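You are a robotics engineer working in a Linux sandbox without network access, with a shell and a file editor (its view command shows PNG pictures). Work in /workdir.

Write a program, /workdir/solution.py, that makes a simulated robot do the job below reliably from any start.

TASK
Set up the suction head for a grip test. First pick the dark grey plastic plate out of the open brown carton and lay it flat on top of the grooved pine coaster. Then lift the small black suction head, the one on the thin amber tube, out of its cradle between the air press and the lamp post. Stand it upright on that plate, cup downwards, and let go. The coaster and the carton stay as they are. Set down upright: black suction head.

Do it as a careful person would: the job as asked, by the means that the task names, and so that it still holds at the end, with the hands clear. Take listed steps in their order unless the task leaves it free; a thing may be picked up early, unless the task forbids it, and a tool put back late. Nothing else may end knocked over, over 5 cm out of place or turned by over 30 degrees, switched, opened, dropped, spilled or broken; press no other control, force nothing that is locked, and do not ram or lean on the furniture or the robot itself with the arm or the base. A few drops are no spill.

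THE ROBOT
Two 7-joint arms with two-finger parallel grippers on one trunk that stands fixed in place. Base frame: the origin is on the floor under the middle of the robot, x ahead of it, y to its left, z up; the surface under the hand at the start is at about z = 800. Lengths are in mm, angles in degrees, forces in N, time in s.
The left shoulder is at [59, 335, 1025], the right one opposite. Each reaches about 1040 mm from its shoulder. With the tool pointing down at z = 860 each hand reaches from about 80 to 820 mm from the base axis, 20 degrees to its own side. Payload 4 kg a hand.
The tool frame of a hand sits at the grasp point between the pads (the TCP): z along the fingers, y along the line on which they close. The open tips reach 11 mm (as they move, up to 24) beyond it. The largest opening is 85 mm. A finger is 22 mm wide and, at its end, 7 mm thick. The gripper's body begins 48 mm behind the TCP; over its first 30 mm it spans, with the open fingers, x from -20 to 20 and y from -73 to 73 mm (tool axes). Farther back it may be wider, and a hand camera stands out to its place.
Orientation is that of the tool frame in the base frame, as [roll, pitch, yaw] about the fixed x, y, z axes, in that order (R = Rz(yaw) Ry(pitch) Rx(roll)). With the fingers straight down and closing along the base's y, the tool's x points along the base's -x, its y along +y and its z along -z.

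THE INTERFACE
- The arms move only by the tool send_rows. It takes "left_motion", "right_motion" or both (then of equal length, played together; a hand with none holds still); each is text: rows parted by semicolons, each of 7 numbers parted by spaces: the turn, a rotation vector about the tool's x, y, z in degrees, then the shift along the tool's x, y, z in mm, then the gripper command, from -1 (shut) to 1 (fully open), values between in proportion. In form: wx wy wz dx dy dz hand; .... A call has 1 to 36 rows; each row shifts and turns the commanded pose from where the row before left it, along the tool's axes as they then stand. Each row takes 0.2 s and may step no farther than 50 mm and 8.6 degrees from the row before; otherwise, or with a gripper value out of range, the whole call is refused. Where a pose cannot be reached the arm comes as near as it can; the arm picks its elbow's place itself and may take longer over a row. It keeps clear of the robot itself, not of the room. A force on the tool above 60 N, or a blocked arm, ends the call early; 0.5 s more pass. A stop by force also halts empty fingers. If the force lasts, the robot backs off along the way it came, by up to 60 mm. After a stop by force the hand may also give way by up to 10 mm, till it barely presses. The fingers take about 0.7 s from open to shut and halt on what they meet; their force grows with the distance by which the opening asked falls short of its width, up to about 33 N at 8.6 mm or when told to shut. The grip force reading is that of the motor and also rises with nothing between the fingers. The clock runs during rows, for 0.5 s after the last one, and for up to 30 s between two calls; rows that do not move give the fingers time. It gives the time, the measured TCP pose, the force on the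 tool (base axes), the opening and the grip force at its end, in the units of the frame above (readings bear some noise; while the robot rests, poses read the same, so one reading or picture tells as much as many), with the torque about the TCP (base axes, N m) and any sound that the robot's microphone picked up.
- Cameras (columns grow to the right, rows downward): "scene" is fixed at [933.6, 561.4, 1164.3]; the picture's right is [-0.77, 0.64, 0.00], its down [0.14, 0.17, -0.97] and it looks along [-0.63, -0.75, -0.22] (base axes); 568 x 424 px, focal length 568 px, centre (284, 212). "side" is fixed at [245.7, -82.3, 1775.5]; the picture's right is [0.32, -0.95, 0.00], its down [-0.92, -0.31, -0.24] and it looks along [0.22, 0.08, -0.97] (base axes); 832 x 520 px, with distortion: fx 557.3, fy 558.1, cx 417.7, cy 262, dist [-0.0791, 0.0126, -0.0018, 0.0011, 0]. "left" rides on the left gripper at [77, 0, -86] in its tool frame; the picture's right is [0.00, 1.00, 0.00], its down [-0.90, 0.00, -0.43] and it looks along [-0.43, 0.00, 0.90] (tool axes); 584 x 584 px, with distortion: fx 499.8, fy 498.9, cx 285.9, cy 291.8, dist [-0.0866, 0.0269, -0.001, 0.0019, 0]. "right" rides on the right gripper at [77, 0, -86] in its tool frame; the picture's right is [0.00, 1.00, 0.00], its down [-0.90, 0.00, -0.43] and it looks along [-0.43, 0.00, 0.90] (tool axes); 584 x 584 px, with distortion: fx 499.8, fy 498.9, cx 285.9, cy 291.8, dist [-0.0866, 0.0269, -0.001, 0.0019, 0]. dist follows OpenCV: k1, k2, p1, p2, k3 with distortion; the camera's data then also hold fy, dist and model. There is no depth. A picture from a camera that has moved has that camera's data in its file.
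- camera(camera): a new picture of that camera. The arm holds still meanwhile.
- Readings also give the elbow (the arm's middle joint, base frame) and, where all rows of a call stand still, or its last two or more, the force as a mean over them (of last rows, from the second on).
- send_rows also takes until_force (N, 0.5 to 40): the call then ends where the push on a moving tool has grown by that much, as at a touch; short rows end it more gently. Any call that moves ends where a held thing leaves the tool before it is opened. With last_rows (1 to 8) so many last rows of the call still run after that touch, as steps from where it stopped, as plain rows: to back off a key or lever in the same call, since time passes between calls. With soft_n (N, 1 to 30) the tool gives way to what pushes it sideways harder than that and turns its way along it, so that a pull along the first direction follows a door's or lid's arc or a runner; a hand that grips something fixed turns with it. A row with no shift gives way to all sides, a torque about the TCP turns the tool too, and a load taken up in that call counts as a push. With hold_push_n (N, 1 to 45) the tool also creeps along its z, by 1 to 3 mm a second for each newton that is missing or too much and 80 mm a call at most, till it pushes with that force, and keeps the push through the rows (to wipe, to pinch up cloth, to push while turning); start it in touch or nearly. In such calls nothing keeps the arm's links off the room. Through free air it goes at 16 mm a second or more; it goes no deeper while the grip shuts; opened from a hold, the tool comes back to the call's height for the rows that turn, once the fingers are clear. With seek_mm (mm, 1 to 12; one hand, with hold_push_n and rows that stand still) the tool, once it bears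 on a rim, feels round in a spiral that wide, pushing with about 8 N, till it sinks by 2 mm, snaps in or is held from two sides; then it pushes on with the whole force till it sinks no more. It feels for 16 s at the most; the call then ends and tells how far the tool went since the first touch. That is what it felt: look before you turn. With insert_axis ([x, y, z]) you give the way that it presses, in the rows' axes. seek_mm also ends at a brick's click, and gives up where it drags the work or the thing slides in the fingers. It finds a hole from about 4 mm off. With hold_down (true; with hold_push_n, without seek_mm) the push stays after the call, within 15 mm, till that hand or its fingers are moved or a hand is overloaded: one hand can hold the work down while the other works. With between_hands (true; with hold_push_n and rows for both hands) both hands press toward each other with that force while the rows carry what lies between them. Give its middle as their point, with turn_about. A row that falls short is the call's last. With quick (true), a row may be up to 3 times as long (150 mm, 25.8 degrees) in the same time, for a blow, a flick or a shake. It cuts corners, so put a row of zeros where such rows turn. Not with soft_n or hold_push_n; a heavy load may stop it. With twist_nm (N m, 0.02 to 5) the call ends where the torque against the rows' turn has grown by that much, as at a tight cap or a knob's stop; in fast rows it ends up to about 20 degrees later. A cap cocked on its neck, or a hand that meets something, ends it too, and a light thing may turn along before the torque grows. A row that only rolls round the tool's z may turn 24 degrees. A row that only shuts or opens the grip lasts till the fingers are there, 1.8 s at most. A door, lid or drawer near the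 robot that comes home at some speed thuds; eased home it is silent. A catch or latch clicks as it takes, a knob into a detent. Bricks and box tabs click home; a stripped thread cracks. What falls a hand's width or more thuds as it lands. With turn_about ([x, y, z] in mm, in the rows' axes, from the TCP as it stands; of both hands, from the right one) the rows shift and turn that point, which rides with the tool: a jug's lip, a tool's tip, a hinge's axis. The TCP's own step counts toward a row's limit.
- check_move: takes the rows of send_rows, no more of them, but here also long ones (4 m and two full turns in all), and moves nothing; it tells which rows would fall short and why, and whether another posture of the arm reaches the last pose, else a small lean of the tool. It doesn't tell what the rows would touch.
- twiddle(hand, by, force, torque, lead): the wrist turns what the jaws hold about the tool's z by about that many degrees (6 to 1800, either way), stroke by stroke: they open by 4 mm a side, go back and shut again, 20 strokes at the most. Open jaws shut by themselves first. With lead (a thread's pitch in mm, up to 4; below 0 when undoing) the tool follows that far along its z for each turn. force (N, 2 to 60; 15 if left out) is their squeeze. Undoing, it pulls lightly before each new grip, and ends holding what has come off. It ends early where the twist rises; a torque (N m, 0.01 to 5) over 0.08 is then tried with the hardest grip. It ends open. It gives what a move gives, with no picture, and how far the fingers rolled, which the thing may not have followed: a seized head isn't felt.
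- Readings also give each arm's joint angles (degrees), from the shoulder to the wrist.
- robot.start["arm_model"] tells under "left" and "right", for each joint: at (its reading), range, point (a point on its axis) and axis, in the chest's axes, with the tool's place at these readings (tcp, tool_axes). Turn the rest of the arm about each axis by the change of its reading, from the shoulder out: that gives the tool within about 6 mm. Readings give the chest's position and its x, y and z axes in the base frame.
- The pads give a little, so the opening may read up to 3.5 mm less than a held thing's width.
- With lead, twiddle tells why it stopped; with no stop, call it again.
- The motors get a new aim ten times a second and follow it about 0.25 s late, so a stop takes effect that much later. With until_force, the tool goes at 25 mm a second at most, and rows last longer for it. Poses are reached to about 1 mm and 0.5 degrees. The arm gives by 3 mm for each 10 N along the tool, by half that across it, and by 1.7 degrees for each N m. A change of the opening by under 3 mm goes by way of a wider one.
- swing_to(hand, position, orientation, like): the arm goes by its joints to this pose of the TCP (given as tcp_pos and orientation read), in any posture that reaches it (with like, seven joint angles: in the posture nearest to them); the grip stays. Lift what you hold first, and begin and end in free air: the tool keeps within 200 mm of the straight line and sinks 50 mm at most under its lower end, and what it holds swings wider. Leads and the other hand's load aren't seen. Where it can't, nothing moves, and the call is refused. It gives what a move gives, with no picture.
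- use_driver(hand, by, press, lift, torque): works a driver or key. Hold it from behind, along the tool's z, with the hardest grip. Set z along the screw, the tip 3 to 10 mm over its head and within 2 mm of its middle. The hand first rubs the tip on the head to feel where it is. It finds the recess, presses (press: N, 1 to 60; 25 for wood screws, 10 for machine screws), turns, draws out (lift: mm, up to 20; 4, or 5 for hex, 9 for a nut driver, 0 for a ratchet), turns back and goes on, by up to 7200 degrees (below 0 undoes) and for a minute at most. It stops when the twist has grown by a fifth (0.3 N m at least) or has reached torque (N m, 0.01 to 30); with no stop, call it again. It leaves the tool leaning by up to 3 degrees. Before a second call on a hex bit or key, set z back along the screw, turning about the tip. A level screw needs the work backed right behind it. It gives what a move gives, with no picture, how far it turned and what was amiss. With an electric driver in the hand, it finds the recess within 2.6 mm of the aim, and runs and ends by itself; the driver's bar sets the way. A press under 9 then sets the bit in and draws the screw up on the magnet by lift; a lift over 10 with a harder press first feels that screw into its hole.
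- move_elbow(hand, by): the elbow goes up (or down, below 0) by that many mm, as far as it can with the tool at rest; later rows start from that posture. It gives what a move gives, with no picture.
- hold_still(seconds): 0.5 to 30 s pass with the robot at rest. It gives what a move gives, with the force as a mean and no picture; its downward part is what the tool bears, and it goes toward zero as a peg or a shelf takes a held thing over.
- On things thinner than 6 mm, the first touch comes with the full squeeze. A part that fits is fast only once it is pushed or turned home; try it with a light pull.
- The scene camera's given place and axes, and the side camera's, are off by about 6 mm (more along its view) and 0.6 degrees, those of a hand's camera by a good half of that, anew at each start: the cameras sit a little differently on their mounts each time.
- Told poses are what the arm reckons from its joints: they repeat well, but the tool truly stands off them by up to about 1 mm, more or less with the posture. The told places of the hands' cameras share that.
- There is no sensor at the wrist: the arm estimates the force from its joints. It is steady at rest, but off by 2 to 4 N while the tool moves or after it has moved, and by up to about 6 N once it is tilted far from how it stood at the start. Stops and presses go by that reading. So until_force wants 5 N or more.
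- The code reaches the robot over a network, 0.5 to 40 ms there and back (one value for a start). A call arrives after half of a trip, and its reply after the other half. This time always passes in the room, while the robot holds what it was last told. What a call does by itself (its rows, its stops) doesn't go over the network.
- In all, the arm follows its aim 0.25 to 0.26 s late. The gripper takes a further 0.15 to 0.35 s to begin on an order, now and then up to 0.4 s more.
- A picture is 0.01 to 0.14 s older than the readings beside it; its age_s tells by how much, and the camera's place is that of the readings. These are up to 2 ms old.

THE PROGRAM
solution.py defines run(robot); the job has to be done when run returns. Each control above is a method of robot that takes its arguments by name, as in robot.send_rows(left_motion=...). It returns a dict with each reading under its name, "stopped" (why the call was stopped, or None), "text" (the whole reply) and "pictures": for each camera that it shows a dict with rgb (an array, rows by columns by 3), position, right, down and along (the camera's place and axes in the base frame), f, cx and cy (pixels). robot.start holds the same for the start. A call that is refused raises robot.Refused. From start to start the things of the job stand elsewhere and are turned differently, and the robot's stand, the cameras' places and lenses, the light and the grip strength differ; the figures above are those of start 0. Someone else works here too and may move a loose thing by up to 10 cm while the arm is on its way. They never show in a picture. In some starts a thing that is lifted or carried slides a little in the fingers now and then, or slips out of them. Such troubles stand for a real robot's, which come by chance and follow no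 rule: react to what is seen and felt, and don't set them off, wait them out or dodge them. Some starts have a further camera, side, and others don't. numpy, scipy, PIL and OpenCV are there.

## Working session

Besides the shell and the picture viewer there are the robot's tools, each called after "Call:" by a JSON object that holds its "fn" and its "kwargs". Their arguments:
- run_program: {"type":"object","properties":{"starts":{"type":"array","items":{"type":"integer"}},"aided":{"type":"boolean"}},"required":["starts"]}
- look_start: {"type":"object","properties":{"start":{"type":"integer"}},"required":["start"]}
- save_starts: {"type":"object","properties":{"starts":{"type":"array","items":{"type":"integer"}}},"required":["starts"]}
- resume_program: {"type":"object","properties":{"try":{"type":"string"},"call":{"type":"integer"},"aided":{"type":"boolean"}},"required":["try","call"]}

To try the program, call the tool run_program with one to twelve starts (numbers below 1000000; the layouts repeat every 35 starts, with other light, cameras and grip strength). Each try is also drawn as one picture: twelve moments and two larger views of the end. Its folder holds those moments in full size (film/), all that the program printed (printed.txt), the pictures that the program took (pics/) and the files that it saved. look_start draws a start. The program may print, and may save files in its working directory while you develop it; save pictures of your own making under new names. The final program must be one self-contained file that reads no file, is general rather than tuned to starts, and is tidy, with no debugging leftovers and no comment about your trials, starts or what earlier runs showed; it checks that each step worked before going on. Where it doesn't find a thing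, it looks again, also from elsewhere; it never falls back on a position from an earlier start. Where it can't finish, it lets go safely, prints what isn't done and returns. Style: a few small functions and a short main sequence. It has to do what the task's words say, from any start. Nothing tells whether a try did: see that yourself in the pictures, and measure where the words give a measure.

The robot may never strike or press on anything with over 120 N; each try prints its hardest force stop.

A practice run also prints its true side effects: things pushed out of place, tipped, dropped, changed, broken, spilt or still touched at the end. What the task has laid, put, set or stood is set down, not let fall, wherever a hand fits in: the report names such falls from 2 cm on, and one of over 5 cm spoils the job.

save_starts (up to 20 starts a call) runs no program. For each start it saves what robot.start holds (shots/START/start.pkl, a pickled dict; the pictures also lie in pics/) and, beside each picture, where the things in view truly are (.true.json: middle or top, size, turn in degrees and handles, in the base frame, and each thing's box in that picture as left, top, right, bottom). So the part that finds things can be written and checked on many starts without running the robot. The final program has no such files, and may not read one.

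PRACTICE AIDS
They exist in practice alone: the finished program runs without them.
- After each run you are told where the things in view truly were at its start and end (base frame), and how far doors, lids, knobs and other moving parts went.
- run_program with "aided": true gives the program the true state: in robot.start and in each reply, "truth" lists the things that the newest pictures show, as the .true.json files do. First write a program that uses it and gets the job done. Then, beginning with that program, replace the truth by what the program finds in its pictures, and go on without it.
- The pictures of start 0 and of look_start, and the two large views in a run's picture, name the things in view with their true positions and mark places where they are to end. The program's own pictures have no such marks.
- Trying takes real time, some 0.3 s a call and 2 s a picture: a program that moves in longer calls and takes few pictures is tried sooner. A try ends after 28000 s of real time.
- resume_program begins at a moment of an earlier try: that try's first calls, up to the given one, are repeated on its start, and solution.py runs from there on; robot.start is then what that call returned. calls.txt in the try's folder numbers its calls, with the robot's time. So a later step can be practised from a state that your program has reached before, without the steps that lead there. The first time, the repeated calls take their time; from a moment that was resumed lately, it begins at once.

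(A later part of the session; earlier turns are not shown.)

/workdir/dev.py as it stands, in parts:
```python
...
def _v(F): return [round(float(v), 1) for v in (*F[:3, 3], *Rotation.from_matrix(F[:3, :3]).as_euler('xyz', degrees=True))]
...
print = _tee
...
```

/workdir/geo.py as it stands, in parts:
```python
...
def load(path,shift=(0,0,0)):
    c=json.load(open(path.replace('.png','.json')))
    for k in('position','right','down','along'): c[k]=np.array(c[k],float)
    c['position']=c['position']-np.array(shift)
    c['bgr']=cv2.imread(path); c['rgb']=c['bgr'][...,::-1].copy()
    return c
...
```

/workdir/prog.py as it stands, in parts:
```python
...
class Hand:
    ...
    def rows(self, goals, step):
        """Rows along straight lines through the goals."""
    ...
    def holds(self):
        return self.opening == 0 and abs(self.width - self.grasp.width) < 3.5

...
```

Call:
{"fn": "run_program", "kwargs": {"starts": [109,114,115,116,117,118,119,120,121,122,123,124], "aided": true}}

```text
start 109: the program ran to its end; ended at 71 s after 46 calls; force stops 0; side effects: none; picture: runs/012_start109/film.png
truly, at the start (base frame, mm): grey plastic plate middle [361.0, 45.0, 811.0], turned -90.0 degrees; grooved pine coaster middle [669.0, -165.0, 864.0], turned -90.0 degrees; black suction head middle [653.0, -295.0, 885.0], turned -90.0 degrees; press platen middle [651.0, -43.0, 946.0], slid to -0.0 (shut 0.0, open 70.0); coaster carton middle [361.0, 45.0, 822.0], turned -90.0 degrees; pine blank middle [572.0, 247.0, 834.0], turned -88.0 degrees; pine blank middle [571.0, 247.0, 822.0], turned -88.0 degrees; pine blank middle [572.0, 247.0, 810.0], turned -90.0 degrees; clamp pad middle [527.0, -134.0, 830.0], slid to -0.0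 (shut 0.0, open 30.0); cork scrap middle [607.0, -388.0, 879.0], turned -90.0 degrees; blue parts box middle [570.0, 305.0, 822.0], turned -90.0 degrees; cork scrap middle [627.0, -389.0, 879.0], turned -90.0 degrees; pine blank middle [569.0, 362.0, 834.0], turned -89.0 degrees; transfer pusher middle [681.0, -269.0, 873.0], slid to -0.0 (shut 0.0, open 122.0); blue glue dauber middle [690.0, 245.0, 826.0], turned -80.0 degrees; short grey plastic strip middle [541.0, -418.0, 808.0], turned -90.0 degrees
truly, at the end (base frame, mm): grey plastic plate middle [668.0, -165.0, 877.0], turned 179.0 degrees; grooved pine coaster middle [670.0, -165.0, 864.0], turned -90.0 degrees; black suction head middle [679.0, -174.0, 908.0], turned -36.0 degrees; press platen middle [651.0, -43.0, 946.0], slid to -0.0 (shut 0.0, open 70.0); clamp pad middle [527.0, -134.0, 830.0], slid to -0.0 (shut 0.0, open 30.0); transfer pusher middle [681.0, -269.0, 873.0], slid to -0.0 (shut 0.0, open 122.0); coaster carton middle [361.0, 45.0, 822.0], turned -90.0 degrees; cork scrap middle [607.0, -388.0, 879.0], turned -90.0 degrees; pine blank middle [569.0, 362.0, 834.0], turned -89.0 degrees; cork scrap middle [627.0, -389.0, 879.0], turned -90.0 degrees; pine blank middle [571.0, 364.0, 822.0], turned -91.0 degrees; pine blank middle [570.0, 362.0, 810.0], turned -88.0 degrees
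truly, parts that move: press platen slides from 0 (shut) to 70 (open) mm: -0 at the start, -0 to -0 on the way, -0 at the end; clamp pad slides from 0 (shut) to 30 (open) mm: -0 at the start, -0 to -0 on the way, -0 at the end; transfer pusher slides from 0 (shut) to 122 (open) mm: -0 at the start, -0 to -0 on the way, -0 at the end; fittings drawer slides from 0 (shut) to 340 (open) mm: 0 at the start, 0 to 0 on the way, 0 at the end; feeder pusher slides from 0 (shut) to 106 (open) mm: -0 at the start, -0 to -0 on the way, -0 at the end
Done: the suction head stands on the plate.

start 114: the program ran to its end; ended at 99 s after 65 calls; force stops 0; side effects: none; picture: runs/012_start114/film.png
truly, at the start (base frame, mm): grey plastic plate middle [365.0, 95.0, 811.0], turned -90.0 degrees; grooved pine coaster middle [669.0, -114.0, 864.0], turned -90.0 degrees; black suction head middle [653.0, -245.0, 885.0], turned -90.0 degrees; coaster carton middle [365.0, 95.0, 822.0], turned -90.0 degrees; press platen middle [651.0, 7.0, 946.0], slid to -0.0 (shut 0.0, open 70.0); pine blank middle [572.0, 297.0, 834.0], turned -88.0 degrees; pine blank middle [571.0, 297.0, 822.0], turned -88.0 degrees; pine blank middle [572.0, 297.0, 810.0], turned -90.0 degrees; clamp pad middle [527.0, -84.0, 830.0], slid to -0.0 (shut 0.0, open 30.0); blue parts box middle [570.0, 355.0, 822.0], turned -90.0 degrees; cork scrap middle [607.0, -337.0, 879.0], turned -90.0 degrees; transfer pusher middle [681.0, -219.0, 873.0], slid to -0.0 (shut 0.0, open 122.0); pine blank middle [569.0, 412.0, 834.0], turned -89.0 degrees; cork scrap middle [627.0, -339.0, 879.0], turned -90.0 degrees; blue glue dauber middle [690.0, 295.0, 826.0], turned -80.0 degrees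; pine blank middle [570.0, 414.0, 822.0], turned -90.0 degrees
truly, at the end (base frame, mm): grey plastic plate middle [671.0, -111.0, 877.0], turned -180.0 degrees; grooved pine coaster middle [670.0, -115.0, 864.0], turned -90.0 degrees; black suction head middle [683.0, -119.0, 908.0], turned -36.0 degrees; press platen middle [651.0, 7.0, 946.0], slid to -0.0 (shut 0.0, open 70.0); clamp pad middle [527.0, -84.0, 830.0], slid to -0.0 (shut 0.0, open 30.0); transfer pusher middle [681.0, -219.0, 873.0], slid to -0.0 (shut 0.0, open 122.0); cork scrap middle [607.0, -337.0, 879.0], turned -90.0 degrees; cork scrap middle [627.0, -339.0, 879.0], turned -90.0 degrees; coaster carton middle [365.0, 95.0, 822.0], turned -90.0 degrees; pine blank middle [569.0, 412.0, 834.0], turned -89.0 degrees; pine blank middle [570.0, 414.0, 822.0], turned -90.0 degrees; cork pad middle [565.0, 565.0, 811.0], turned -90.0 degrees; pine blank middle [570.0, 412.0, 810.0], turned -88.0 degrees; cork pad middle [566.0, 563.0, 808.0], turned -93.0 degrees; green cork tray middle [565.0, 565.0, 809.0], turned -90.0 degrees; short grey plastic strip middle [545.0, -368.0, 808.0], turned -90.0 degrees
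truly, parts that move: press platen slides from 0 (shut) to 70 (open) mm: -0 at the start, -0 to -0 on the way, -0 at the end; clamp pad slides from 0 (shut) to 30 (open) mm: -0 at the start, -0 to -0 on the way, -0 at the end; transfer pusher slides from 0 (shut) to 122 (open) mm: -0 at the start, -0 to -0 on the way, -0 at the end; work lamp button slides from 0 (shut) to 4 (open) mm: -0 at the start, -0 to -0 on the way, -0 at the end
Trouble: the plate keeps sliding in the fingers.
Done: the suction head stands on the plate.

start 115: the program ran to its end; ended at 71 s after 46 calls; force stops 0; side effects: none; picture: runs/012_start115/film.png
truly, at the start (base frame, mm): grey plastic plate middle [416.0, 45.0, 811.0], turned -90.0 degrees; grooved pine coaster middle [719.0, -165.0, 864.0], turned -90.0 degrees; black suction head middle [703.0, -295.0, 885.0], turned -90.0 degrees; coaster carton middle [416.0, 45.0, 822.0], turned -90.0 degrees; press platen middle [701.0, -43.0, 946.0], slid to -0.0 (shut 0.0, open 70.0); pine blank middle [622.0, 247.0, 834.0], turned -88.0 degrees; pine blank middle [621.0, 247.0, 822.0], turned -88.0 degrees; pine blank middle [622.0, 247.0, 810.0], turned -90.0 degrees; clamp pad middle [577.0, -134.0, 830.0], slid to -0.0 (shut 0.0, open 30.0); blue parts box middle [620.0, 305.0, 822.0], turned -90.0 degrees; cork scrap middle [657.0, -388.0, 879.0], turned -90.0 degrees; pine blank middle [619.0, 362.0, 834.0], turned -89.0 degrees; pine blank middle [621.0, 364.0, 822.0], turned -91.0 degrees; cork scrap middle [677.0, -389.0, 879.0], turned -90.0 degrees; pine blank middle [620.0, 362.0, 810.0], turned -88.0 degrees; blue glue dauber middle [740.0, 245.0, 826.0], turned -80.0 degrees
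truly, at the end (base frame, mm): grey plastic plate middle [721.0, -165.0, 877.0], turned 180.0 degrees; grooved pine coaster middle [720.0, -165.0, 864.0], turned -90.0 degrees; black suction head middle [730.0, -175.0, 908.0], turned -35.0 degrees; press platen middle [701.0, -43.0, 946.0], slid to -0.0 (shut 0.0, open 70.0); clamp pad middle [577.0, -134.0, 830.0], slid to -0.0 (shut 0.0, open 30.0); coaster carton middle [416.0, 45.0, 822.0], turned -90.0 degrees; transfer pusher middle [731.0, -269.0, 873.0], slid to -0.0 (shut 0.0, open 122.0); cork scrap middle [657.0, -388.0, 879.0], turned -90.0 degrees; cork scrap middle [677.0, -389.0, 879.0], turned -90.0 degrees; cork pad middle [615.0, 515.0, 811.0], turned -90.0 degrees; pine blank middle [619.0, 362.0, 834.0], turned -89.0 degrees; green cork tray middle [615.0, 515.0, 809.0], turned -90.0 degrees
truly, parts that move: press platen slides from 0 (shut) to 70 (open) mm: -0 at the start, -0 to -0 on the way, -0 at the end; clamp pad slides from 0 (shut) to 30 (open) mm: -0 at the start, -0 to -0 on the way, -0 at the end; transfer pusher slides from 0 (shut) to 122 (open) mm: -0 at the start, -0 to -0 on the way, -0 at the end; fittings drawer slides from 0 (shut) to 340 (open) mm: 0 at the start, 0 to 0 on the way, 0 at the end; feeder pusher slides from 0 (shut) to 106 (open) mm: -0 at the start, -0 to -0 on the way, -0 at the end
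Done: the suction head stands on the plate.

start 116: the program ran to its end; ended at 71 s after 46 calls; force stops 0; side effects: none; picture: runs/012_start116/film.png
truly, at the start (base frame, mm): grey plastic plate middle [404.0, 95.0, 811.0], turned -90.0 degrees; grooved pine coaster middle [719.0, -115.0, 864.0], turned -90.0 degrees; black suction head middle [703.0, -245.0, 885.0], turned -90.0 degrees; coaster carton middle [404.0, 95.0, 822.0], turned -90.0 degrees; clamp pad middle [577.0, -84.0, 830.0], slid to -0.0 (shut 0.0, open 30.0); press platen middle [701.0, 7.0, 946.0], slid to -0.0 (shut 0.0, open 70.0); cork scrap middle [657.0, -338.0, 879.0], turned -90.0 degrees; cork scrap middle [677.0, -339.0, 879.0], turned -90.0 degrees; transfer pusher middle [731.0, -219.0, 873.0], slid to -0.0 (shut 0.0, open 122.0); short grey plastic strip middle [584.0, -368.0, 808.0], turned -90.0 degrees; work lamp button middle [504.0, -302.0, 1541.0], slid to -0.0 (shut 0.0, open 4.0); clear acrylic offcut middle [494.0, -354.0, 755.0], turned -108.0 degrees
truly, at the end (base frame, mm): grey plastic plate middle [721.0, -115.0, 877.0], turned 179.0 degrees; grooved pine coaster middle [720.0, -115.0, 864.0], turned -90.0 degrees; black suction head middle [728.0, -122.0, 908.0], turned -36.0 degrees; press platen middle [701.0, 7.0, 946.0], slid to -0.0 (shut 0.0, open 70.0); clamp pad middle [577.0, -84.0, 830.0], slid to -0.0 (shut 0.0, open 30.0); transfer pusher middle [731.0, -219.0, 873.0], slid to -0.0 (shut 0.0, open 122.0); coaster carton middle [404.0, 95.0, 822.0], turned -90.0 degrees; cork scrap middle [657.0, -338.0, 879.0], turned -90.0 degrees; cork scrap middle [677.0, -339.0, 879.0], turned -90.0 degrees; pine blank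 middle [619.0, 412.0, 834.0], turned -89.0 degrees; short grey plastic strip middle [584.0, -368.0, 808.0], turned -90.0 degrees; pine blank middle [621.0, 414.0, 822.0], turned -91.0 degrees
truly, parts that move: clamp pad slides from 0 (shut) to 30 (open) mm: -0 at the start, -0 to -0 on the way, -0 at the end; press platen slides from 0 (shut) to 70 (open) mm: -0 at the start, -0 to -0 on the way, -0 at the end; transfer pusher slides from 0 (shut) to 122 (open) mm: -0 at the start, -0 to -0 on the way, -0 at the end; work lamp button slides from 0 (shut) to 4 (open) mm: -0 at the start, -0 to -0 on the way, -0 at the end; fittings drawer slides from 0 (shut) to 340 (open) mm: 0 at the start, 0 to 0 on the way, 0 at the end; packing drawer slides from 0 (shut) to 340 (open) mm: 0 at the start, 0 to 0 on the way, 0 at the end
Done: the suction head stands on the plate.

start 117: the program ran to its end; ended at 70 s after 46 calls; force stops 0; side effects: none; picture: runs/012_start117/film.png
truly, at the start (base frame, mm): grey plastic plate middle [349.0, 45.0, 811.0], turned -90.0 degrees; grooved pine coaster middle [669.0, -165.0, 864.0], turned -90.0 degrees; black suction head middle [653.0, -295.0, 885.0], turned -90.0 degrees; clamp pad middle [527.0, -134.0, 830.0], slid to -0.0 (shut 0.0, open 30.0); coaster carton middle [349.0, 45.0, 822.0], turned -90.0 degrees; press platen middle [651.0, -43.0, 946.0], slid to -0.0 (shut 0.0, open 70.0); cork scrap middle [607.0, -388.0, 879.0], turned -90.0 degrees; transfer pusher middle [681.0, -269.0, 873.0], slid to -0.0 (shut 0.0, open 122.0); cork scrap middle [627.0, -389.0, 879.0], turned -90.0 degrees; short grey plastic strip middle [529.0, -418.0, 808.0], turned -90.0 degrees; clear acrylic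 offcut middle [444.0, -404.0, 755.0], turned -108.0 degrees; pine blank middle [572.0, 247.0, 834.0], turned -88.0 degrees; pine blank middle [571.0, 247.0, 822.0], turned -88.0 degrees; long grey plastic bar middle [529.0, -481.0, 809.0], turned -90.0 degrees; pine blank middle [572.0, 247.0, 810.0], turned -90.0 degrees; blue parts box middle [570.0, 305.0, 822.0], turned -90.0 degrees
truly, at the end (base frame, mm): grey plastic plate middle [670.0, -165.0, 877.0], turned -180.0 degrees; grooved pine coaster middle [670.0, -165.0, 864.0], turned -90.0 degrees; black suction head middle [678.0, -174.0, 908.0], turned -39.0 degrees; press platen middle [651.0, -43.0, 946.0], slid to -0.0 (shut 0.0, open 70.0); clamp pad middle [527.0, -134.0, 830.0], slid to -0.0 (shut 0.0, open 30.0); transfer pusher middle [681.0, -269.0, 873.0], slid to -0.0 (shut 0.0, open 122.0); coaster carton middle [349.0, 45.0, 822.0], turned -90.0 degrees; cork scrap middle [607.0, -388.0, 879.0], turned -90.0 degrees; pine blank middle [569.0, 362.0, 834.0], turned -89.0 degrees; cork scrap middle [627.0, -389.0, 879.0], turned -90.0 degrees; cork pad middle [565.0, 515.0, 811.0], turned -90.0 degrees; cork pad middle [566.0, 513.0, 808.0], turned -93.0 degrees; green cork tray middle [565.0, 515.0, 809.0], turned -90.0 degrees; pine blank middle [571.0, 364.0, 822.0], turned -91.0 degrees; pine blank middle [570.0, 362.0, 810.0], turned -88.0 degrees
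truly, parts that move: clamp pad slides from 0 (shut) to 30 (open) mm: -0 at the start, -0 to -0 on the way, -0 at the end; press platen slides from 0 (shut) to 70 (open) mm: -0 at the start, -0 to -0 on the way, -0 at the end; transfer pusher slides from 0 (shut) to 122 (open) mm: -0 at the start, -0 to -0 on the way, -0 at the end; feeder pusher slides from 0 (shut) to 106 (open) mm: -0 at the start, -0 to -0 on the way, -0 at the end
Done: the suction head stands on the plate.

start 118: the program ran to its end; ended at 71 s after 46 calls; force stops 0; side effects: none; picture: runs/012_start118/film.png
truly, at the start (base frame, mm): grey plastic plate middle [414.0, 45.0, 811.0], turned -90.0 degrees; grooved pine coaster middle [719.0, -165.0, 864.0], turned -90.0 degrees; black suction head middle [703.0, -295.0, 885.0], turned -90.0 degrees; clamp pad middle [577.0, -134.0, 830.0], slid to -0.0 (shut 0.0, open 30.0); coaster carton middle [414.0, 45.0, 822.0], turned -90.0 degrees; cork scrap middle [657.0, -388.0, 879.0], turned -90.0 degrees; press platen middle [701.0, -43.0, 946.0], slid to -0.0 (shut 0.0, open 70.0); transfer pusher middle [731.0, -269.0, 873.0], slid to -0.0 (shut 0.0, open 122.0); cork scrap middle [677.0, -389.0, 879.0], turned -90.0 degrees; pine blank middle [622.0, 247.0, 834.0], turned -88.0 degrees; pine blank middle [621.0, 247.0, 822.0], turned -88.0 degrees; short grey plastic strip middle [594.0, -418.0, 808.0], turned -90.0 degrees; pine blank middle [622.0, 247.0, 810.0], turned -90.0 degrees; clear acrylic offcut middle [494.0, -404.0, 755.0], turned -108.0 degrees; blue parts box middle [620.0, 305.0, 822.0], turned -90.0 degrees; long grey plastic bar middle [594.0, -481.0, 809.0], turned -90.0 degrees
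truly, at the end (base frame, mm): grey plastic plate middle [721.0, -163.0, 877.0], turned -180.0 degrees; grooved pine coaster middle [719.0, -165.0, 864.0], turned -90.0 degrees; black suction head middle [731.0, -169.0, 908.0], turned -35.0 degrees; press platen middle [701.0, -43.0, 946.0], slid to -0.0 (shut 0.0, open 70.0); clamp pad middle [577.0, -134.0, 830.0], slid to -0.0 (shut 0.0, open 30.0); coaster carton middle [414.0, 45.0, 822.0], turned -90.0 degrees; transfer pusher middle [731.0, -269.0, 873.0], slid to -0.0 (shut 0.0, open 122.0); cork scrap middle [657.0, -388.0, 879.0], turned -90.0 degrees; cork scrap middle [677.0, -389.0, 879.0], turned -90.0 degrees; cork pad middle [615.0, 515.0, 811.0], turned -90.0 degrees; pine blank middle [619.0, 362.0, 834.0], turned -89.0 degrees; cork pad middle [616.0, 513.0, 808.0], turned -93.0 degrees; green cork tray middle [615.0, 515.0, 809.0], turned -90.0 degrees
truly, parts that move: clamp pad slides from 0 (shut) to 30 (open) mm: -0 at the start, -0 to -0 on the way, -0 at the end; press platen slides from 0 (shut) to 70 (open) mm: -0 at the start, -0 to -0 on the way, -0 at the end; transfer pusher slides from 0 (shut) to 122 (open) mm: -0 at the start, -0 to -0 on the way, -0 at the end; feeder pusher slides from 0 (shut) to 106 (open) mm: -0 at the start, -0 to -0 on the way, -0 at the end
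Done: the suction head stands on the plate.

start 119: the program ran to its end; ended at 71 s after 46 calls; force stops 0; side effects: none; picture: runs/012_start119/film.png
truly, at the start (base frame, mm): grey plastic plate middle [356.0, 45.0, 811.0], turned -90.0 degrees; grooved pine coaster middle [669.0, -165.0, 864.0], turned -90.0 degrees; black suction head middle [653.0, -295.0, 885.0], turned -90.0 degrees; clamp pad middle [527.0, -134.0, 830.0], slid to -0.0 (shut 0.0, open 30.0); cork scrap middle [607.0, -388.0, 879.0], turned -90.0 degrees; pine blank middle [572.0, 247.0, 834.0], turned -88.0 degrees; coaster carton middle [356.0, 45.0, 822.0], turned -90.0 degrees; press platen middle [651.0, -43.0, 946.0], slid to -0.0 (shut 0.0, open 70.0); pine blank middle [571.0, 247.0, 822.0], turned -88.0 degrees; cork scrap middle [627.0, -389.0, 879.0], turned -90.0 degrees; short grey plastic strip middle [536.0, -418.0, 808.0], turned -90.0 degrees; pine blank middle [572.0, 247.0, 810.0], turned -90.0 degrees; clear acrylic offcut middle [444.0, -404.0, 755.0], turned -108.0 degrees; transfer pusher middle [681.0, -269.0, 873.0], slid to -0.0 (shut 0.0, open 122.0); blue parts box middle [570.0, 305.0, 822.0], turned -90.0 degrees; pine blank middle [569.0, 362.0, 834.0], turned -89.0 degrees
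truly, at the end (base frame, mm): grey plastic plate middle [670.0, -166.0, 877.0], turned 180.0 degrees; grooved pine coaster middle [669.0, -165.0, 864.0], turned -90.0 degrees; black suction head middle [681.0, -174.0, 908.0], turned -35.0 degrees; press platen middle [651.0, -43.0, 946.0], slid to -0.0 (shut 0.0, open 70.0); clamp pad middle [527.0, -134.0, 830.0], slid to -0.0 (shut 0.0, open 30.0); transfer pusher middle [681.0, -269.0, 873.0], slid to -0.0 (shut 0.0, open 122.0); coaster carton middle [356.0, 45.0, 822.0], turned -90.0 degrees; cork scrap middle [607.0, -388.0, 879.0], turned -90.0 degrees; pine blank middle [569.0, 362.0, 834.0], turned -89.0 degrees; cork scrap middle [627.0, -389.0, 879.0], turned -90.0 degrees; pine blank middle [571.0, 364.0, 822.0], turned -91.0 degrees; pine blank middle [570.0, 362.0, 810.0], turned -88.0 degrees; blue parts box middle [570.0, 305.0, 822.0], turned -90.0 degrees
truly, parts that move: clamp pad slides from 0 (shut) to 30 (open) mm: -0 at the start, -0 to -0 on the way, -0 at the end; press platen slides from 0 (shut) to 70 (open) mm: -0 at the start, -0 to -0 on the way, -0 at the end; transfer pusher slides from 0 (shut) to 122 (open) mm: -0 at the start, -0 to -0 on the way, -0 at the end; fittings drawer slides from 0 (shut) to 340 (open) mm: 0 at the start, 0 to 0 on the way, 0 at the end; feeder pusher slides from 0 (shut) to 106 (open) mm: -0 at the start, -0 to -0 on the way, -0 at the end
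Done: the suction head stands on the plate.

start 120: the program ran to its end; ended at 73 s after 46 calls; force stops 0; side effects: none; picture: runs/012_start120/film.png
truly, at the start (base frame, mm): grey plastic plate middle [356.0, 95.0, 811.0], turned -90.0 degrees; grooved pine coaster middle [669.0, -115.0, 864.0], turned -90.0 degrees; black suction head middle [653.0, -245.0, 885.0], turned -90.0 degrees; clamp pad middle [527.0, -84.0, 830.0], slid to -0.0 (shut 0.0, open 30.0); cork scrap middle [607.0, -338.0, 879.0], turned -90.0 degrees; cork scrap middle [627.0, -339.0, 879.0], turned -90.0 degrees; press platen middle [651.0, 7.0, 946.0], slid to -0.0 (shut 0.0, open 70.0); transfer pusher middle [681.0, -219.0, 873.0], slid to -0.0 (shut 0.0, open 122.0); coaster carton middle [356.0, 95.0, 822.0], turned -90.0 degrees; short grey plastic strip middle [536.0, -368.0, 808.0], turned -90.0 degrees; clear acrylic offcut middle [444.0, -354.0, 755.0], turned -108.0 degrees; long grey plastic bar middle [536.0, -431.0, 809.0], turned -90.0 degrees; pine blank middle [572.0, 297.0, 834.0], turned -88.0 degrees; pine blank middle [571.0, 297.0, 822.0], turned -88.0 degrees; pine blank middle [572.0, 297.0, 810.0], turned -90.0 degrees
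truly, at the end (base frame, mm): grey plastic plate middle [671.0, -116.0, 877.0], turned 179.0 degrees; grooved pine coaster middle [670.0, -115.0, 864.0], turned -90.0 degrees; black suction head middle [680.0, -125.0, 908.0], turned -38.0 degrees; press platen middle [651.0, 7.0, 946.0], slid to -0.0 (shut 0.0, open 70.0); clamp pad middle [527.0, -84.0, 830.0], slid to -0.0 (shut 0.0, open 30.0); transfer pusher middle [681.0, -219.0, 873.0], slid to -0.0 (shut 0.0, open 122.0); cork scrap middle [607.0, -338.0, 879.0], turned -90.0 degrees; cork scrap middle [627.0, -339.0, 879.0], turned -90.0 degrees; coaster carton middle [356.0, 95.0, 822.0], turned -90.0 degrees; pine blank middle [569.0, 412.0, 834.0], turned -89.0 degrees; pine blank middle [571.0, 414.0, 822.0], turned -91.0 degrees; cork pad middle [565.0, 565.0, 811.0], turned -90.0 degrees; pine blank middle [570.0, 412.0, 810.0], turned -88.0 degrees; cork pad middle [566.0, 563.0, 808.0], turned -93.0 degrees; green cork tray middle [565.0, 565.0, 809.0], turned -90.0 degrees; short grey plastic strip middle [536.0, -368.0, 808.0], turned -90.0 degrees
truly, parts that move: clamp pad slides from 0 (shut) to 30 (open) mm: -0 at the start, -0 to -0 on the way, -0 at the end; press platen slides from 0 (shut) to 70 (open) mm: -0 at the start, -0 to -0 on the way, -0 at the end; transfer pusher slides from 0 (shut) to 122 (open) mm: -0 at the start, -0 to -0 on the way, -0 at the end; feeder pusher slides from 0 (shut) to 106 (open) mm: -0 at the start, -0 to -0 on the way, -0 at the end
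Done: the suction head stands on the plate.

start 121: the program ran to its end; ended at 101 s after 65 calls; force stops 0; side effects: none; picture: runs/012_start121/film.png
truly, at the start (base frame, mm): grey plastic plate middle [363.0, 95.0, 811.0], turned -90.0 degrees; grooved pine coaster middle [669.0, -115.0, 864.0], turned -90.0 degrees; black suction head middle [653.0, -245.0, 885.0], turned -90.0 degrees; pine blank middle [572.0, 297.0, 834.0], turned -88.0 degrees; pine blank middle [571.0, 297.0, 822.0], turned -88.0 degrees; pine blank middle [572.0, 297.0, 810.0], turned -90.0 degrees; press platen middle [651.0, 7.0, 946.0], slid to -0.0 (shut 0.0, open 70.0); blue parts box middle [570.0, 355.0, 822.0], turned -90.0 degrees; pine blank middle [569.0, 412.0, 834.0], turned -89.0 degrees; coaster carton middle [363.0, 95.0, 822.0], turned -90.0 degrees; pine blank middle [571.0, 414.0, 822.0], turned -91.0 degrees; blue glue dauber middle [690.0, 295.0, 826.0], turned -80.0 degrees; pine blank middle [570.0, 412.0, 810.0], turned -88.0 degrees; cork scrap middle [607.0, -338.0, 879.0], turned -90.0 degrees; clamp pad middle [527.0, -84.0, 830.0], slid to -0.0 (shut 0.0, open 30.0); cork glue pot middle [693.0, 390.0, 815.0], turned -90.0 degrees
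truly, at the end (base frame, mm): grey plastic plate middle [670.0, -115.0, 877.0], turned -180.0 degrees; grooved pine coaster middle [670.0, -115.0, 864.0], turned -90.0 degrees; black suction head middle [680.0, -124.0, 908.0], turned -35.0 degrees; press platen middle [651.0, 7.0, 946.0], slid to -0.0 (shut 0.0, open 70.0); clamp pad middle [527.0, -84.0, 830.0], slid to -0.0 (shut 0.0, open 30.0); transfer pusher middle [681.0, -219.0, 873.0], slid to -0.0 (shut 0.0, open 122.0); cork scrap middle [607.0, -338.0, 879.0], turned -90.0 degrees; cork scrap middle [627.0, -339.0, 879.0], turned -90.0 degrees; coaster carton middle [363.0, 95.0, 822.0], turned -90.0 degrees; pine blank middle [569.0, 412.0, 834.0], turned -89.0 degrees; pine blank middle [571.0, 414.0, 822.0], turned -91.0 degrees; cork pad middle [565.0, 565.0, 811.0], turned -90.0 degrees; pine blank middle [570.0, 412.0, 810.0], turned -88.0 degrees; cork pad middle [566.0, 563.0, 808.0], turned -93.0 degrees; green cork tray middle [565.0, 565.0, 809.0], turned -90.0 degrees; short grey plastic strip middle [543.0, -368.0, 808.0], turned -90.0 degrees
truly, parts that move: press platen slides from 0 (shut) to 70 (open) mm: -0 at the start, -0 to -0 on the way, -0 at the end; clamp pad slides from 0 (shut) to 30 (open) mm: -0 at the start, -0 to -0 on the way, -0 at the end; transfer pusher slides from 0 (shut) to 122 (open) mm: -0 at the start, -0 to -0 on the way, -0 at the end; work lamp button slides from 0 (shut) to 4 (open) mm: -0 at the start, -0 to -0 on the way, -0 at the end; fittings drawer slides from 0 (shut) to 340 (open) mm: 0 at the start, 0 to 0 on the way, 0 at the end; packing drawer slides from 0 (shut) to 340 (open) mm: 0 at the start, 0 to 0 on the way, 0 at the end
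Trouble: the plate keeps sliding in the fingers.
Done: the suction head stands on the plate.

start 122: the program ran to its end; ended at 100 s after 66 calls; force stops 0; side effects: none; picture: runs/012_start122/film.png
truly, at the start (base frame, mm): grey plastic plate middle [362.0, 95.0, 811.0], turned -90.0 degrees; grooved pine coaster middle [669.0, -114.0, 864.0], turned -90.0 degrees; black suction head middle [653.0, -245.0, 885.0], turned -90.0 degrees; pine blank middle [572.0, 297.0, 834.0], turned -88.0 degrees; pine blank middle [571.0, 297.0, 822.0], turned -88.0 degrees; pine blank middle [572.0, 297.0, 810.0], turned -90.0 degrees; blue parts box middle [570.0, 355.0, 822.0], turned -90.0 degrees; press platen middle [651.0, 7.0, 946.0], slid to -0.0 (shut 0.0, open 70.0); pine blank middle [569.0, 412.0, 834.0], turned -89.0 degrees; coaster carton middle [362.0, 95.0, 822.0], turned -90.0 degrees; pine blank middle [570.0, 414.0, 822.0], turned -90.0 degrees; blue glue dauber middle [690.0, 295.0, 826.0], turned -80.0 degrees; pine blank middle [570.0, 412.0, 810.0], turned -88.0 degrees; clamp pad middle [527.0, -84.0, 830.0], slid to -0.0 (shut 0.0, open 30.0); cork scrap middle [607.0, -337.0, 879.0], turned -90.0 degrees; cork scrap middle [627.0, -339.0, 879.0], turned -90.0 degrees
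truly, at the end (base frame, mm): grey plastic plate middle [670.0, -113.0, 877.0], turned 180.0 degrees; grooved pine coaster middle [670.0, -115.0, 864.0], turned -90.0 degrees; black suction head middle [683.0, -121.0, 908.0], turned -36.0 degrees; press platen middle [651.0, 7.0, 946.0], slid to -0.0 (shut 0.0, open 70.0); clamp pad middle [527.0, -84.0, 830.0], slid to -0.0 (shut 0.0, open 30.0); transfer pusher middle [681.0, -219.0, 873.0], slid to -0.0 (shut 0.0, open 122.0); cork scrap middle [607.0, -337.0, 879.0], turned -90.0 degrees; cork scrap middle [627.0, -339.0, 879.0], turned -90.0 degrees; coaster carton middle [362.0, 95.0, 822.0], turned -90.0 degrees; pine blank middle [569.0, 412.0, 834.0], turned -89.0 degrees; pine blank middle [570.0, 414.0, 822.0], turned -90.0 degrees; pine blank middle [570.0, 412.0, 810.0], turned -88.0 degrees; short grey plastic strip middle [542.0, -368.0, 808.0], turned -90.0 degrees; blue parts box middle [570.0, 355.0, 822.0], turned -90.0 degrees; pine blank middle [572.0, 297.0, 834.0], turned -88.0 degrees; pine blank middle [571.0, 297.0, 822.0], turned -88.0 degrees
truly, parts that move: press platen slides from 0 (shut) to 70 (open) mm: -0 at the start, -0 to -0 on the way, -0 at the end; clamp pad slides from 0 (shut) to 30 (open) mm: -0 at the start, -0 to -0 on the way, -0 at the end; transfer pusher slides from 0 (shut) to 122 (open) mm: -0 at the start, -0 to -0 on the way, -0 at the end; feeder pusher slides from 0 (shut) to 106 (open) mm: -0 at the start, -0 to -0 on the way, -0 at the end
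Trouble: the plate keeps sliding in the fingers.
Done: the suction head stands on the plate.

start 123: the program ran to its end; ended at 70 s after 46 calls; force stops 0; side effects: none; picture: runs/012_start123/film.png
truly, at the start (base frame, mm): grey plastic plate middle [408.0, 95.0, 811.0], turned -90.0 degrees; grooved pine coaster middle [719.0, -114.0, 864.0], turned -90.0 degrees; black suction head middle [703.0, -245.0, 885.0], turned -90.0 degrees; coaster carton middle [408.0, 95.0, 822.0], turned -90.0 degrees; pine blank middle [622.0, 297.0, 834.0], turned -88.0 degrees; press platen middle [701.0, 7.0, 946.0], slid to -0.0 (shut 0.0, open 70.0); pine blank middle [621.0, 297.0, 822.0], turned -88.0 degrees; pine blank middle [622.0, 297.0, 810.0], turned -90.0 degrees; clamp pad middle [577.0, -84.0, 830.0], slid to -0.0 (shut 0.0, open 30.0); cork scrap middle [657.0, -337.0, 879.0], turned -90.0 degrees; blue parts box middle [620.0, 355.0, 822.0], turned -90.0 degrees; cork scrap middle [677.0, -339.0, 879.0], turned -90.0 degrees; pine blank middle [619.0, 412.0, 834.0], turned -89.0 degrees; short grey plastic strip middle [588.0, -368.0, 808.0], turned -90.0 degrees; pine blank middle [620.0, 414.0, 822.0], turned -90.0 degrees; clear acrylic offcut middle [494.0, -354.0, 755.0], turned -108.0 degrees
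truly, at the end (base frame, mm): grey plastic plate middle [721.0, -113.0, 877.0], turned 180.0 degrees; grooved pine coaster middle [720.0, -114.0, 864.0], turned -90.0 degrees; black suction head middle [733.0, -120.0, 908.0], turned -35.0 degrees; press platen middle [701.0, 7.0, 946.0], slid to -0.0 (shut 0.0, open 70.0); clamp pad middle [577.0, -84.0, 830.0], slid to -0.0 (shut 0.0, open 30.0); transfer pusher middle [731.0, -219.0, 873.0], slid to -0.0 (shut 0.0, open 122.0); coaster carton middle [408.0, 95.0, 822.0], turned -90.0 degrees; cork scrap middle [657.0, -337.0, 879.0], turned -90.0 degrees; cork scrap middle [677.0, -339.0, 879.0], turned -90.0 degrees; pine blank middle [619.0, 412.0, 834.0], turned -89.0 degrees; short grey plastic strip middle [588.0, -368.0, 808.0], turned -90.0 degrees; pine blank middle [620.0, 414.0, 822.0], turned -90.0 degrees
truly, parts that move: press platen slides from 0 (shut) to 70 (open) mm: -0 at the start, -0 to -0 on the way, -0 at the end; clamp pad slides from 0 (shut) to 30 (open) mm: -0 at the start, -0 to -0 on the way, -0 at the end; transfer pusher slides from 0 (shut) to 122 (open) mm: -0 at the start, -0 to -0 on the way, -0 at the end; work lamp button slides from 0 (shut) to 4 (open) mm: -0 at the start, -0 to -0 on the way, -0 at the end; fittings drawer slides from 0 (shut) to 340 (open) mm: 0 at the start, 0 to 0 on the way, 0 at the end; packing drawer slides from 0 (shut) to 340 (open) mm: 0 at the start, 0 to 0 on the way, 0 at the end
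Done: the suction head stands on the plate.

start 124: the program ran to its end; ended at 68 s after 46 calls; force stops 0; side effects: none; picture: runs/012_start124/film.png
truly, at the start (base frame, mm): grey plastic plate middle [408.0, 145.0, 811.0], turned -90.0 degrees; grooved pine coaster middle [719.0, -65.0, 864.0], turned -90.0 degrees; black suction head middle [703.0, -195.0, 885.0], turned -90.0 degrees; coaster carton middle [408.0, 145.0, 822.0], turned -90.0 degrees; pine blank middle [622.0, 347.0, 834.0], turned -88.0 degrees; pine blank middle [621.0, 347.0, 822.0], turned -88.0 degrees; pine blank middle [622.0, 347.0, 810.0], turned -90.0 degrees; press platen middle [701.0, 57.0, 946.0], slid to -0.0 (shut 0.0, open 70.0); blue parts box middle [620.0, 405.0, 822.0], turned -90.0 degrees; pine blank middle [619.0, 462.0, 834.0], turned -89.0 degrees; pine blank middle [621.0, 464.0, 822.0], turned -91.0 degrees; pine blank middle [620.0, 462.0, 810.0], turned -88.0 degrees; blue glue dauber middle [740.0, 345.0, 826.0], turned -80.0 degrees; clamp pad middle [577.0, -34.0, 830.0], slid to -0.0 (shut 0.0, open 30.0); cork glue pot middle [743.0, 440.0, 815.0], turned -90.0 degrees; fittings drawer middle [407.0, 143.0, 675.0], slid to 0.0 (shut 0.0, open 340.0)
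truly, at the end (base frame, mm): grey plastic plate middle [721.0, -65.0, 877.0], turned -180.0 degrees; grooved pine coaster middle [719.0, -64.0, 864.0], turned -90.0 degrees; black suction head middle [732.0, -71.0, 908.0], turned -35.0 degrees; press platen middle [701.0, 57.0, 946.0], slid to -0.0 (shut 0.0, open 70.0); clamp pad middle [577.0, -34.0, 830.0], slid to -0.0 (shut 0.0, open 30.0); transfer pusher middle [731.0, -169.0, 873.0], slid to -0.0 (shut 0.0, open 122.0); cork scrap middle [657.0, -288.0, 879.0], turned -90.0 degrees; cork scrap middle [677.0, -289.0, 879.0], turned -90.0 degrees; coaster carton middle [408.0, 145.0, 822.0], turned -90.0 degrees; short grey plastic strip middle [588.0, -318.0, 808.0], turned -90.0 degrees; pine blank middle [619.0, 462.0, 834.0], turned -89.0 degrees; clear acrylic offcut middle [494.0, -304.0, 755.0], turned -108.0 degrees; pine blank middle [621.0, 464.0, 822.0], turned -91.0 degrees; long grey plastic bar middle [588.0, -381.0, 809.0], turned -90.0 degrees; pine blank middle [620.0, 462.0, 810.0], turned -88.0 degrees
truly, parts that move: press platen slides from 0 (shut) to 70 (open) mm: -0 at the start, -0 to -0 on the way, -0 at the end; clamp pad slides from 0 (shut) to 30 (open) mm: -0 at the start, -0 to -0 on the way, -0 at the end; fittings drawer slides from 0 (shut) to 340 (open) mm: 0 at the start, 0 to 0 on the way, 0 at the end; transfer pusher slides from 0 (shut) to 122 (open) mm: -0 at the start, -0 to -0 on the way, -0 at the end; feeder pusher slides from 0 (shut) to 106 (open) mm: -0 at the start, -0 to -0 on the way, -0 at the end
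Done: the suction head stands on the plate.
```

```bash
cd /workdir; python st.py runs/012_* | cut -c1-220; for d in runs/012_*; do python lg.py -c $d | grep -E "w 2[78]\.. .*until_force" | cut -c1-110; done
```

```text
012_start109 70.9 3 T903.8 T903.8 rel z877 t0 T937.6 T937.6 rel z908 t1 OK
012_start114 99.3 7 T832.7 T832.8 rel z808 t0 Trouble: the plate keeps sliding in the fingers. 2 T897.2 T897.2 rel z878 t1 T944.0 T944.0 rel z909 t2 OK
012_start115 70.9 0 T892.9 T892.8 rel z878 t0 T942.3 T942.3 rel z908 t1 OK
012_start116 71.0 0 T902.2 T902.4 rel z878 t0 T936.8 T937.1 rel z908 t0 OK
012_start117 70.3 0 T902.7 T902.6 rel z878 t0 T945.2 T945.3 rel z909 t3 OK
012_start118 70.7 0 T892.5 T892.5 rel z877 t0 T937.0 T937.1 rel z908 t0 OK
012_start119 71.1 0 T892.7 T892.5 rel z877 t0 T943.9 T943.9 rel z908 t1 OK
012_start120 72.7 4 T897.4 T897.8 rel z878 t1 T948.0 T948.0 rel z909 t4 OK
012_start121 101.4 6 T829.6 T829.3 rel z807 t0 Trouble: the plate keeps sliding in the fingers. 0 T902.6 T902.6 rel z877 t0 T940.7 T940.7 rel z908 t0 OK
012_start122 100.0 7 T829.9 T829.9 rel z808 t1 Trouble: the plate keeps sliding in the fingers. 4 T905.6 T902.7 T902.7 rel z878 t0 T942.9 T942.9 rel z909 t2 OK
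012_start123 69.5 2 T903.9 T904.0 rel z878 t0 T938.2 T938.2 rel z908 t0 OK
012_start124 68.0 0 T892.2 T892.3 rel z877 t0 T937.2 T937.2 rel z908 t1 OK
('fingers', (10, 10, 14, 0, 0, 0), 0) 12 [0. 0. 0. 0.] [0. 0. 0. 0.] [0. 0. 0. 0.] 0.62 0.73
('coaster', (130, 150, 0, 0, 0, 45), 1250) 15 [ 1.1  0.3  0.  -0.1] [2.2 1.7 0.  0.2] [5.  3.7 0.  0.5] 0.54 0.6
('plate', (115, 130, 0, 0, 0, 90), 0) 15 [ 0.3  0.7  1.  -0. ] [0.8 2.  1.6 0.3] [1.6 4.7 4.2 0.7] 0.34 0.68
('plate', (40, 40, 0, 0, 0, 30), 0) 15 [ 0.1 -0.8  0.5 -0.1] [0.6 0.6 0.6 0.2] [1.2 1.9 2.2 0.7] 0.58 0.74
('plate', (4, 2, 10, 0, 4, 0), 0) 15 [ 0.1  0.  -0.4  0.1] [0.8 0.9 0.6 0.3] [1.4 1.7 1.6 0.6] 0.43 0.6
('coaster', (100, 100, 0, 0, 0, 30), 1150) 1 [-1.2 -0.6  0.  -0.2] [0. 0. 0. 0.] [1.2 0.6 0.  0.2] 0.6 0.6
('plate', (30, 30, 0, 0, 0, 30), 0) 12 [-1.   0.   0.2  0. ] [1.3 1.  0.  0.3] [2.9 2.  0.2 0.6] 0.54 0.73
('suction head', (70, 70, 0, 0, 0, 60), 0) 12 [-0.6 -0.4  0.   0.2] [1.  1.  0.  0.2] [2.6 1.7 0.  0.7] 0.63 0.68
('suction head', (12, 12, 0, 0, 0, 0), 0) 12 [-0.1  0.4  0.   0.2] [1.5 1.2 0.  0.2] [2.7 1.8 0.  0.7] 0.47 0.55
('suction head', (12, 12, 0, 0, 0, 25), 0) 12 [-0.1 -0.2 -0.3  0.7] [1.1 1.1 0.  0.6] [2.3 2.3 0.3 1.4] 0.39 0.46
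('plate', (8, 8, 20, 24, 24, 8), 0) 6 [-0.3  0.2  0.8  0.6] [0.8 1.2 1.4 0.2] [1.4 2.  2.4 0.9] 0.5 0.71
('coaster', (100, 100, 0, 0, 0, 30), 1100) 11 [ 0.9  0.2  0.  -0.3] [1.2 1.1 0.  0.4] [2.7 2.3 0.  0.8] 0.54 0.61
  53.0 send_ [ 650.9 -279.6  914.4  179.7  -13.8  -90. ] w 27.9 F [ 0.5 -1.7  0.6] {'until_force': 9}  
  82.2 send_ [ 654.8 -228.9  914.8 -179.9  -13.9  -89.5] w 28.4 F [-0.3  2.1  1.2] {'until_force': 9}  
  53.9 send_ [ 701.4 -278.2  914.3  179.9  -14.1  -89.9] w 28.1 F [-2.4 -1.   1.6] {'until_force': 9}  
  52.7 send_ [ 703.4 -231.3  914.1 -180.   -14.2  -89.8] w 28.4 F [-1.9 -0.5  0.3] {'until_force': 9}  
  53.9 send_ [ 652.2 -281.8  913.3 -179.8  -14.2  -89.7] w 28.2 F [-0.8  1.  -0.4] {'until_force': 9}  
  53.2 send_ [ 703.6 -280.8  914.3  179.8  -13.8  -89.7] w 28.3 F [-0.6  1.3  1.7] {'until_force': 9}  
  54.9 send_ [ 654.3 -280.   913.6 -179.8  -14.3  -90.3] w 28.3 F [1.7 1.  0.8] {'until_force': 9}  
  56.5 send_ [ 651.8 -231.6  915.2  179.8  -13.8  -90.1] w 28.1 F [-2.1  0.2  0.6] {'until_force': 9}  
  84.4 send_ [ 651.1 -229.1  914.  -180.   -13.7  -89.4] w 28.5 F [0.3 0.1 2.4] {'until_force': 9}  
  82.9 send_ [ 654.  -231.   914.5  179.9  -13.9  -89.1] w 28.1 F [-1.4  3.1  0. ] {'until_force': 9}  
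  51.7 send_ [ 702.4 -228.7  914.1  180.   -13.7  -90. ] w 28.4 F [-0.1  0.6  1.5] {'until_force': 9}  
  50.6 send_ [ 704.1 -181.3  914.2  179.8  -14.3  -89.9] w 28.3 F [-0.8 -0.9  1.5] {'until_force': 9}  
```

View /workdir/runs/012_start114/film.png

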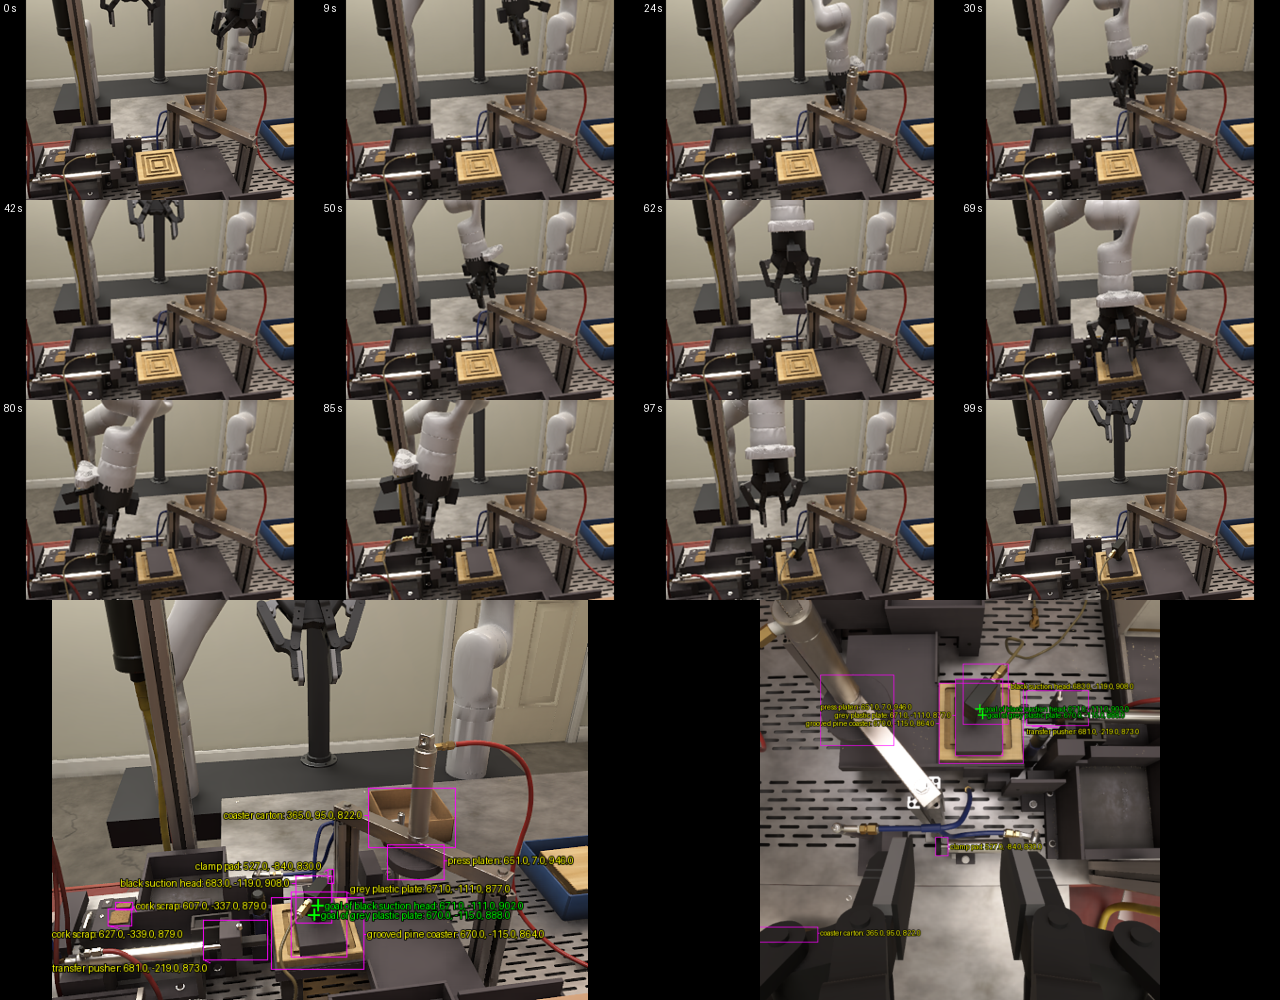

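```bash
cd /workdir && python - <<'E'
import pickle
T=[pickle.load(open(f'shots/{k}/start.pkl','rb'))['right_tcp_pos'] for k in range(35)]
open('dev2.py','w').write('''

# ---- dev: forced drops
_T=%s
_EV={}
exec(%r)
_send=Hand.send
_S={'done':False}
def _dsend(self, rows, **o):
    if self.side!='right' or self.opening or _S['done'] or self.width<10 or not self.holds(): return _send(self, rows, **o)
    k=int(np.argmin(np.linalg.norm(np.array(_T)-self.robot.start['right_tcp_pos'],axis=1)))
    if k not in _EV: return _send(self, rows, **o)
    name,far=_EV[k]
    if self.grasp.shape.name[0]!=name: return _send(self, rows, **o)
    P=self.pose
    for n,r in enumerate(rows):
        D=np.eye(4); D[:3,:3]=Rotation.from_rotvec(r[:3],degrees=True).as_matrix(); D[:3,3]=r[3:]; P=P@D
        if far(P,_S.setdefault(name,self.pose)):
            _send(self, rows[:n+1], **o); _S['done']=True
            print('DEV drop',k,name,_v(self.pose))
            self.opening=self.width+8; _send(self,[[0]*6]*2); self.opening=0; _send(self,[[0]*6]*3)
            return 'the held thing left'
    return _send(self, rows, **o)
Hand.send=_dsend
''' % (T,'''
def _xy(P,S): return np.linalg.norm((P-S)[:2,3])
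def _up(P,S): return (P-S)[2,3]
_EV.update({0:('p',lambda P,S:_up(P,S)>20),1:('p',lambda P,S:_up(P,S)>58),2:('p',lambda P,S:_xy(P,S)>30),3:('p',lambda P,S:_xy(P,S)>100),
 4:('p',lambda P,S:_xy(P,S)>300 and P[2,3]<918),5:('p',lambda P,S:_xy(P,S)>300 and P[2,3]<970),
 6:('s',lambda P,S:_up(P,S)>12),7:('s',lambda P,S:_up(P,S)>28),8:('s',lambda P,S:_up(P,S)>48),
 9:('s',lambda P,S:_xy(P,S)>100 and P[2,3]<960),10:('s',lambda P,S:_xy(P,S)>100 and P[2,3]<950),11:('p',lambda P,S:_xy(P,S)>45)})
'''))
E
cat prog.py dev.py dev2.py > solution.py; python -c "import solution"
```

```text
(no output)
```

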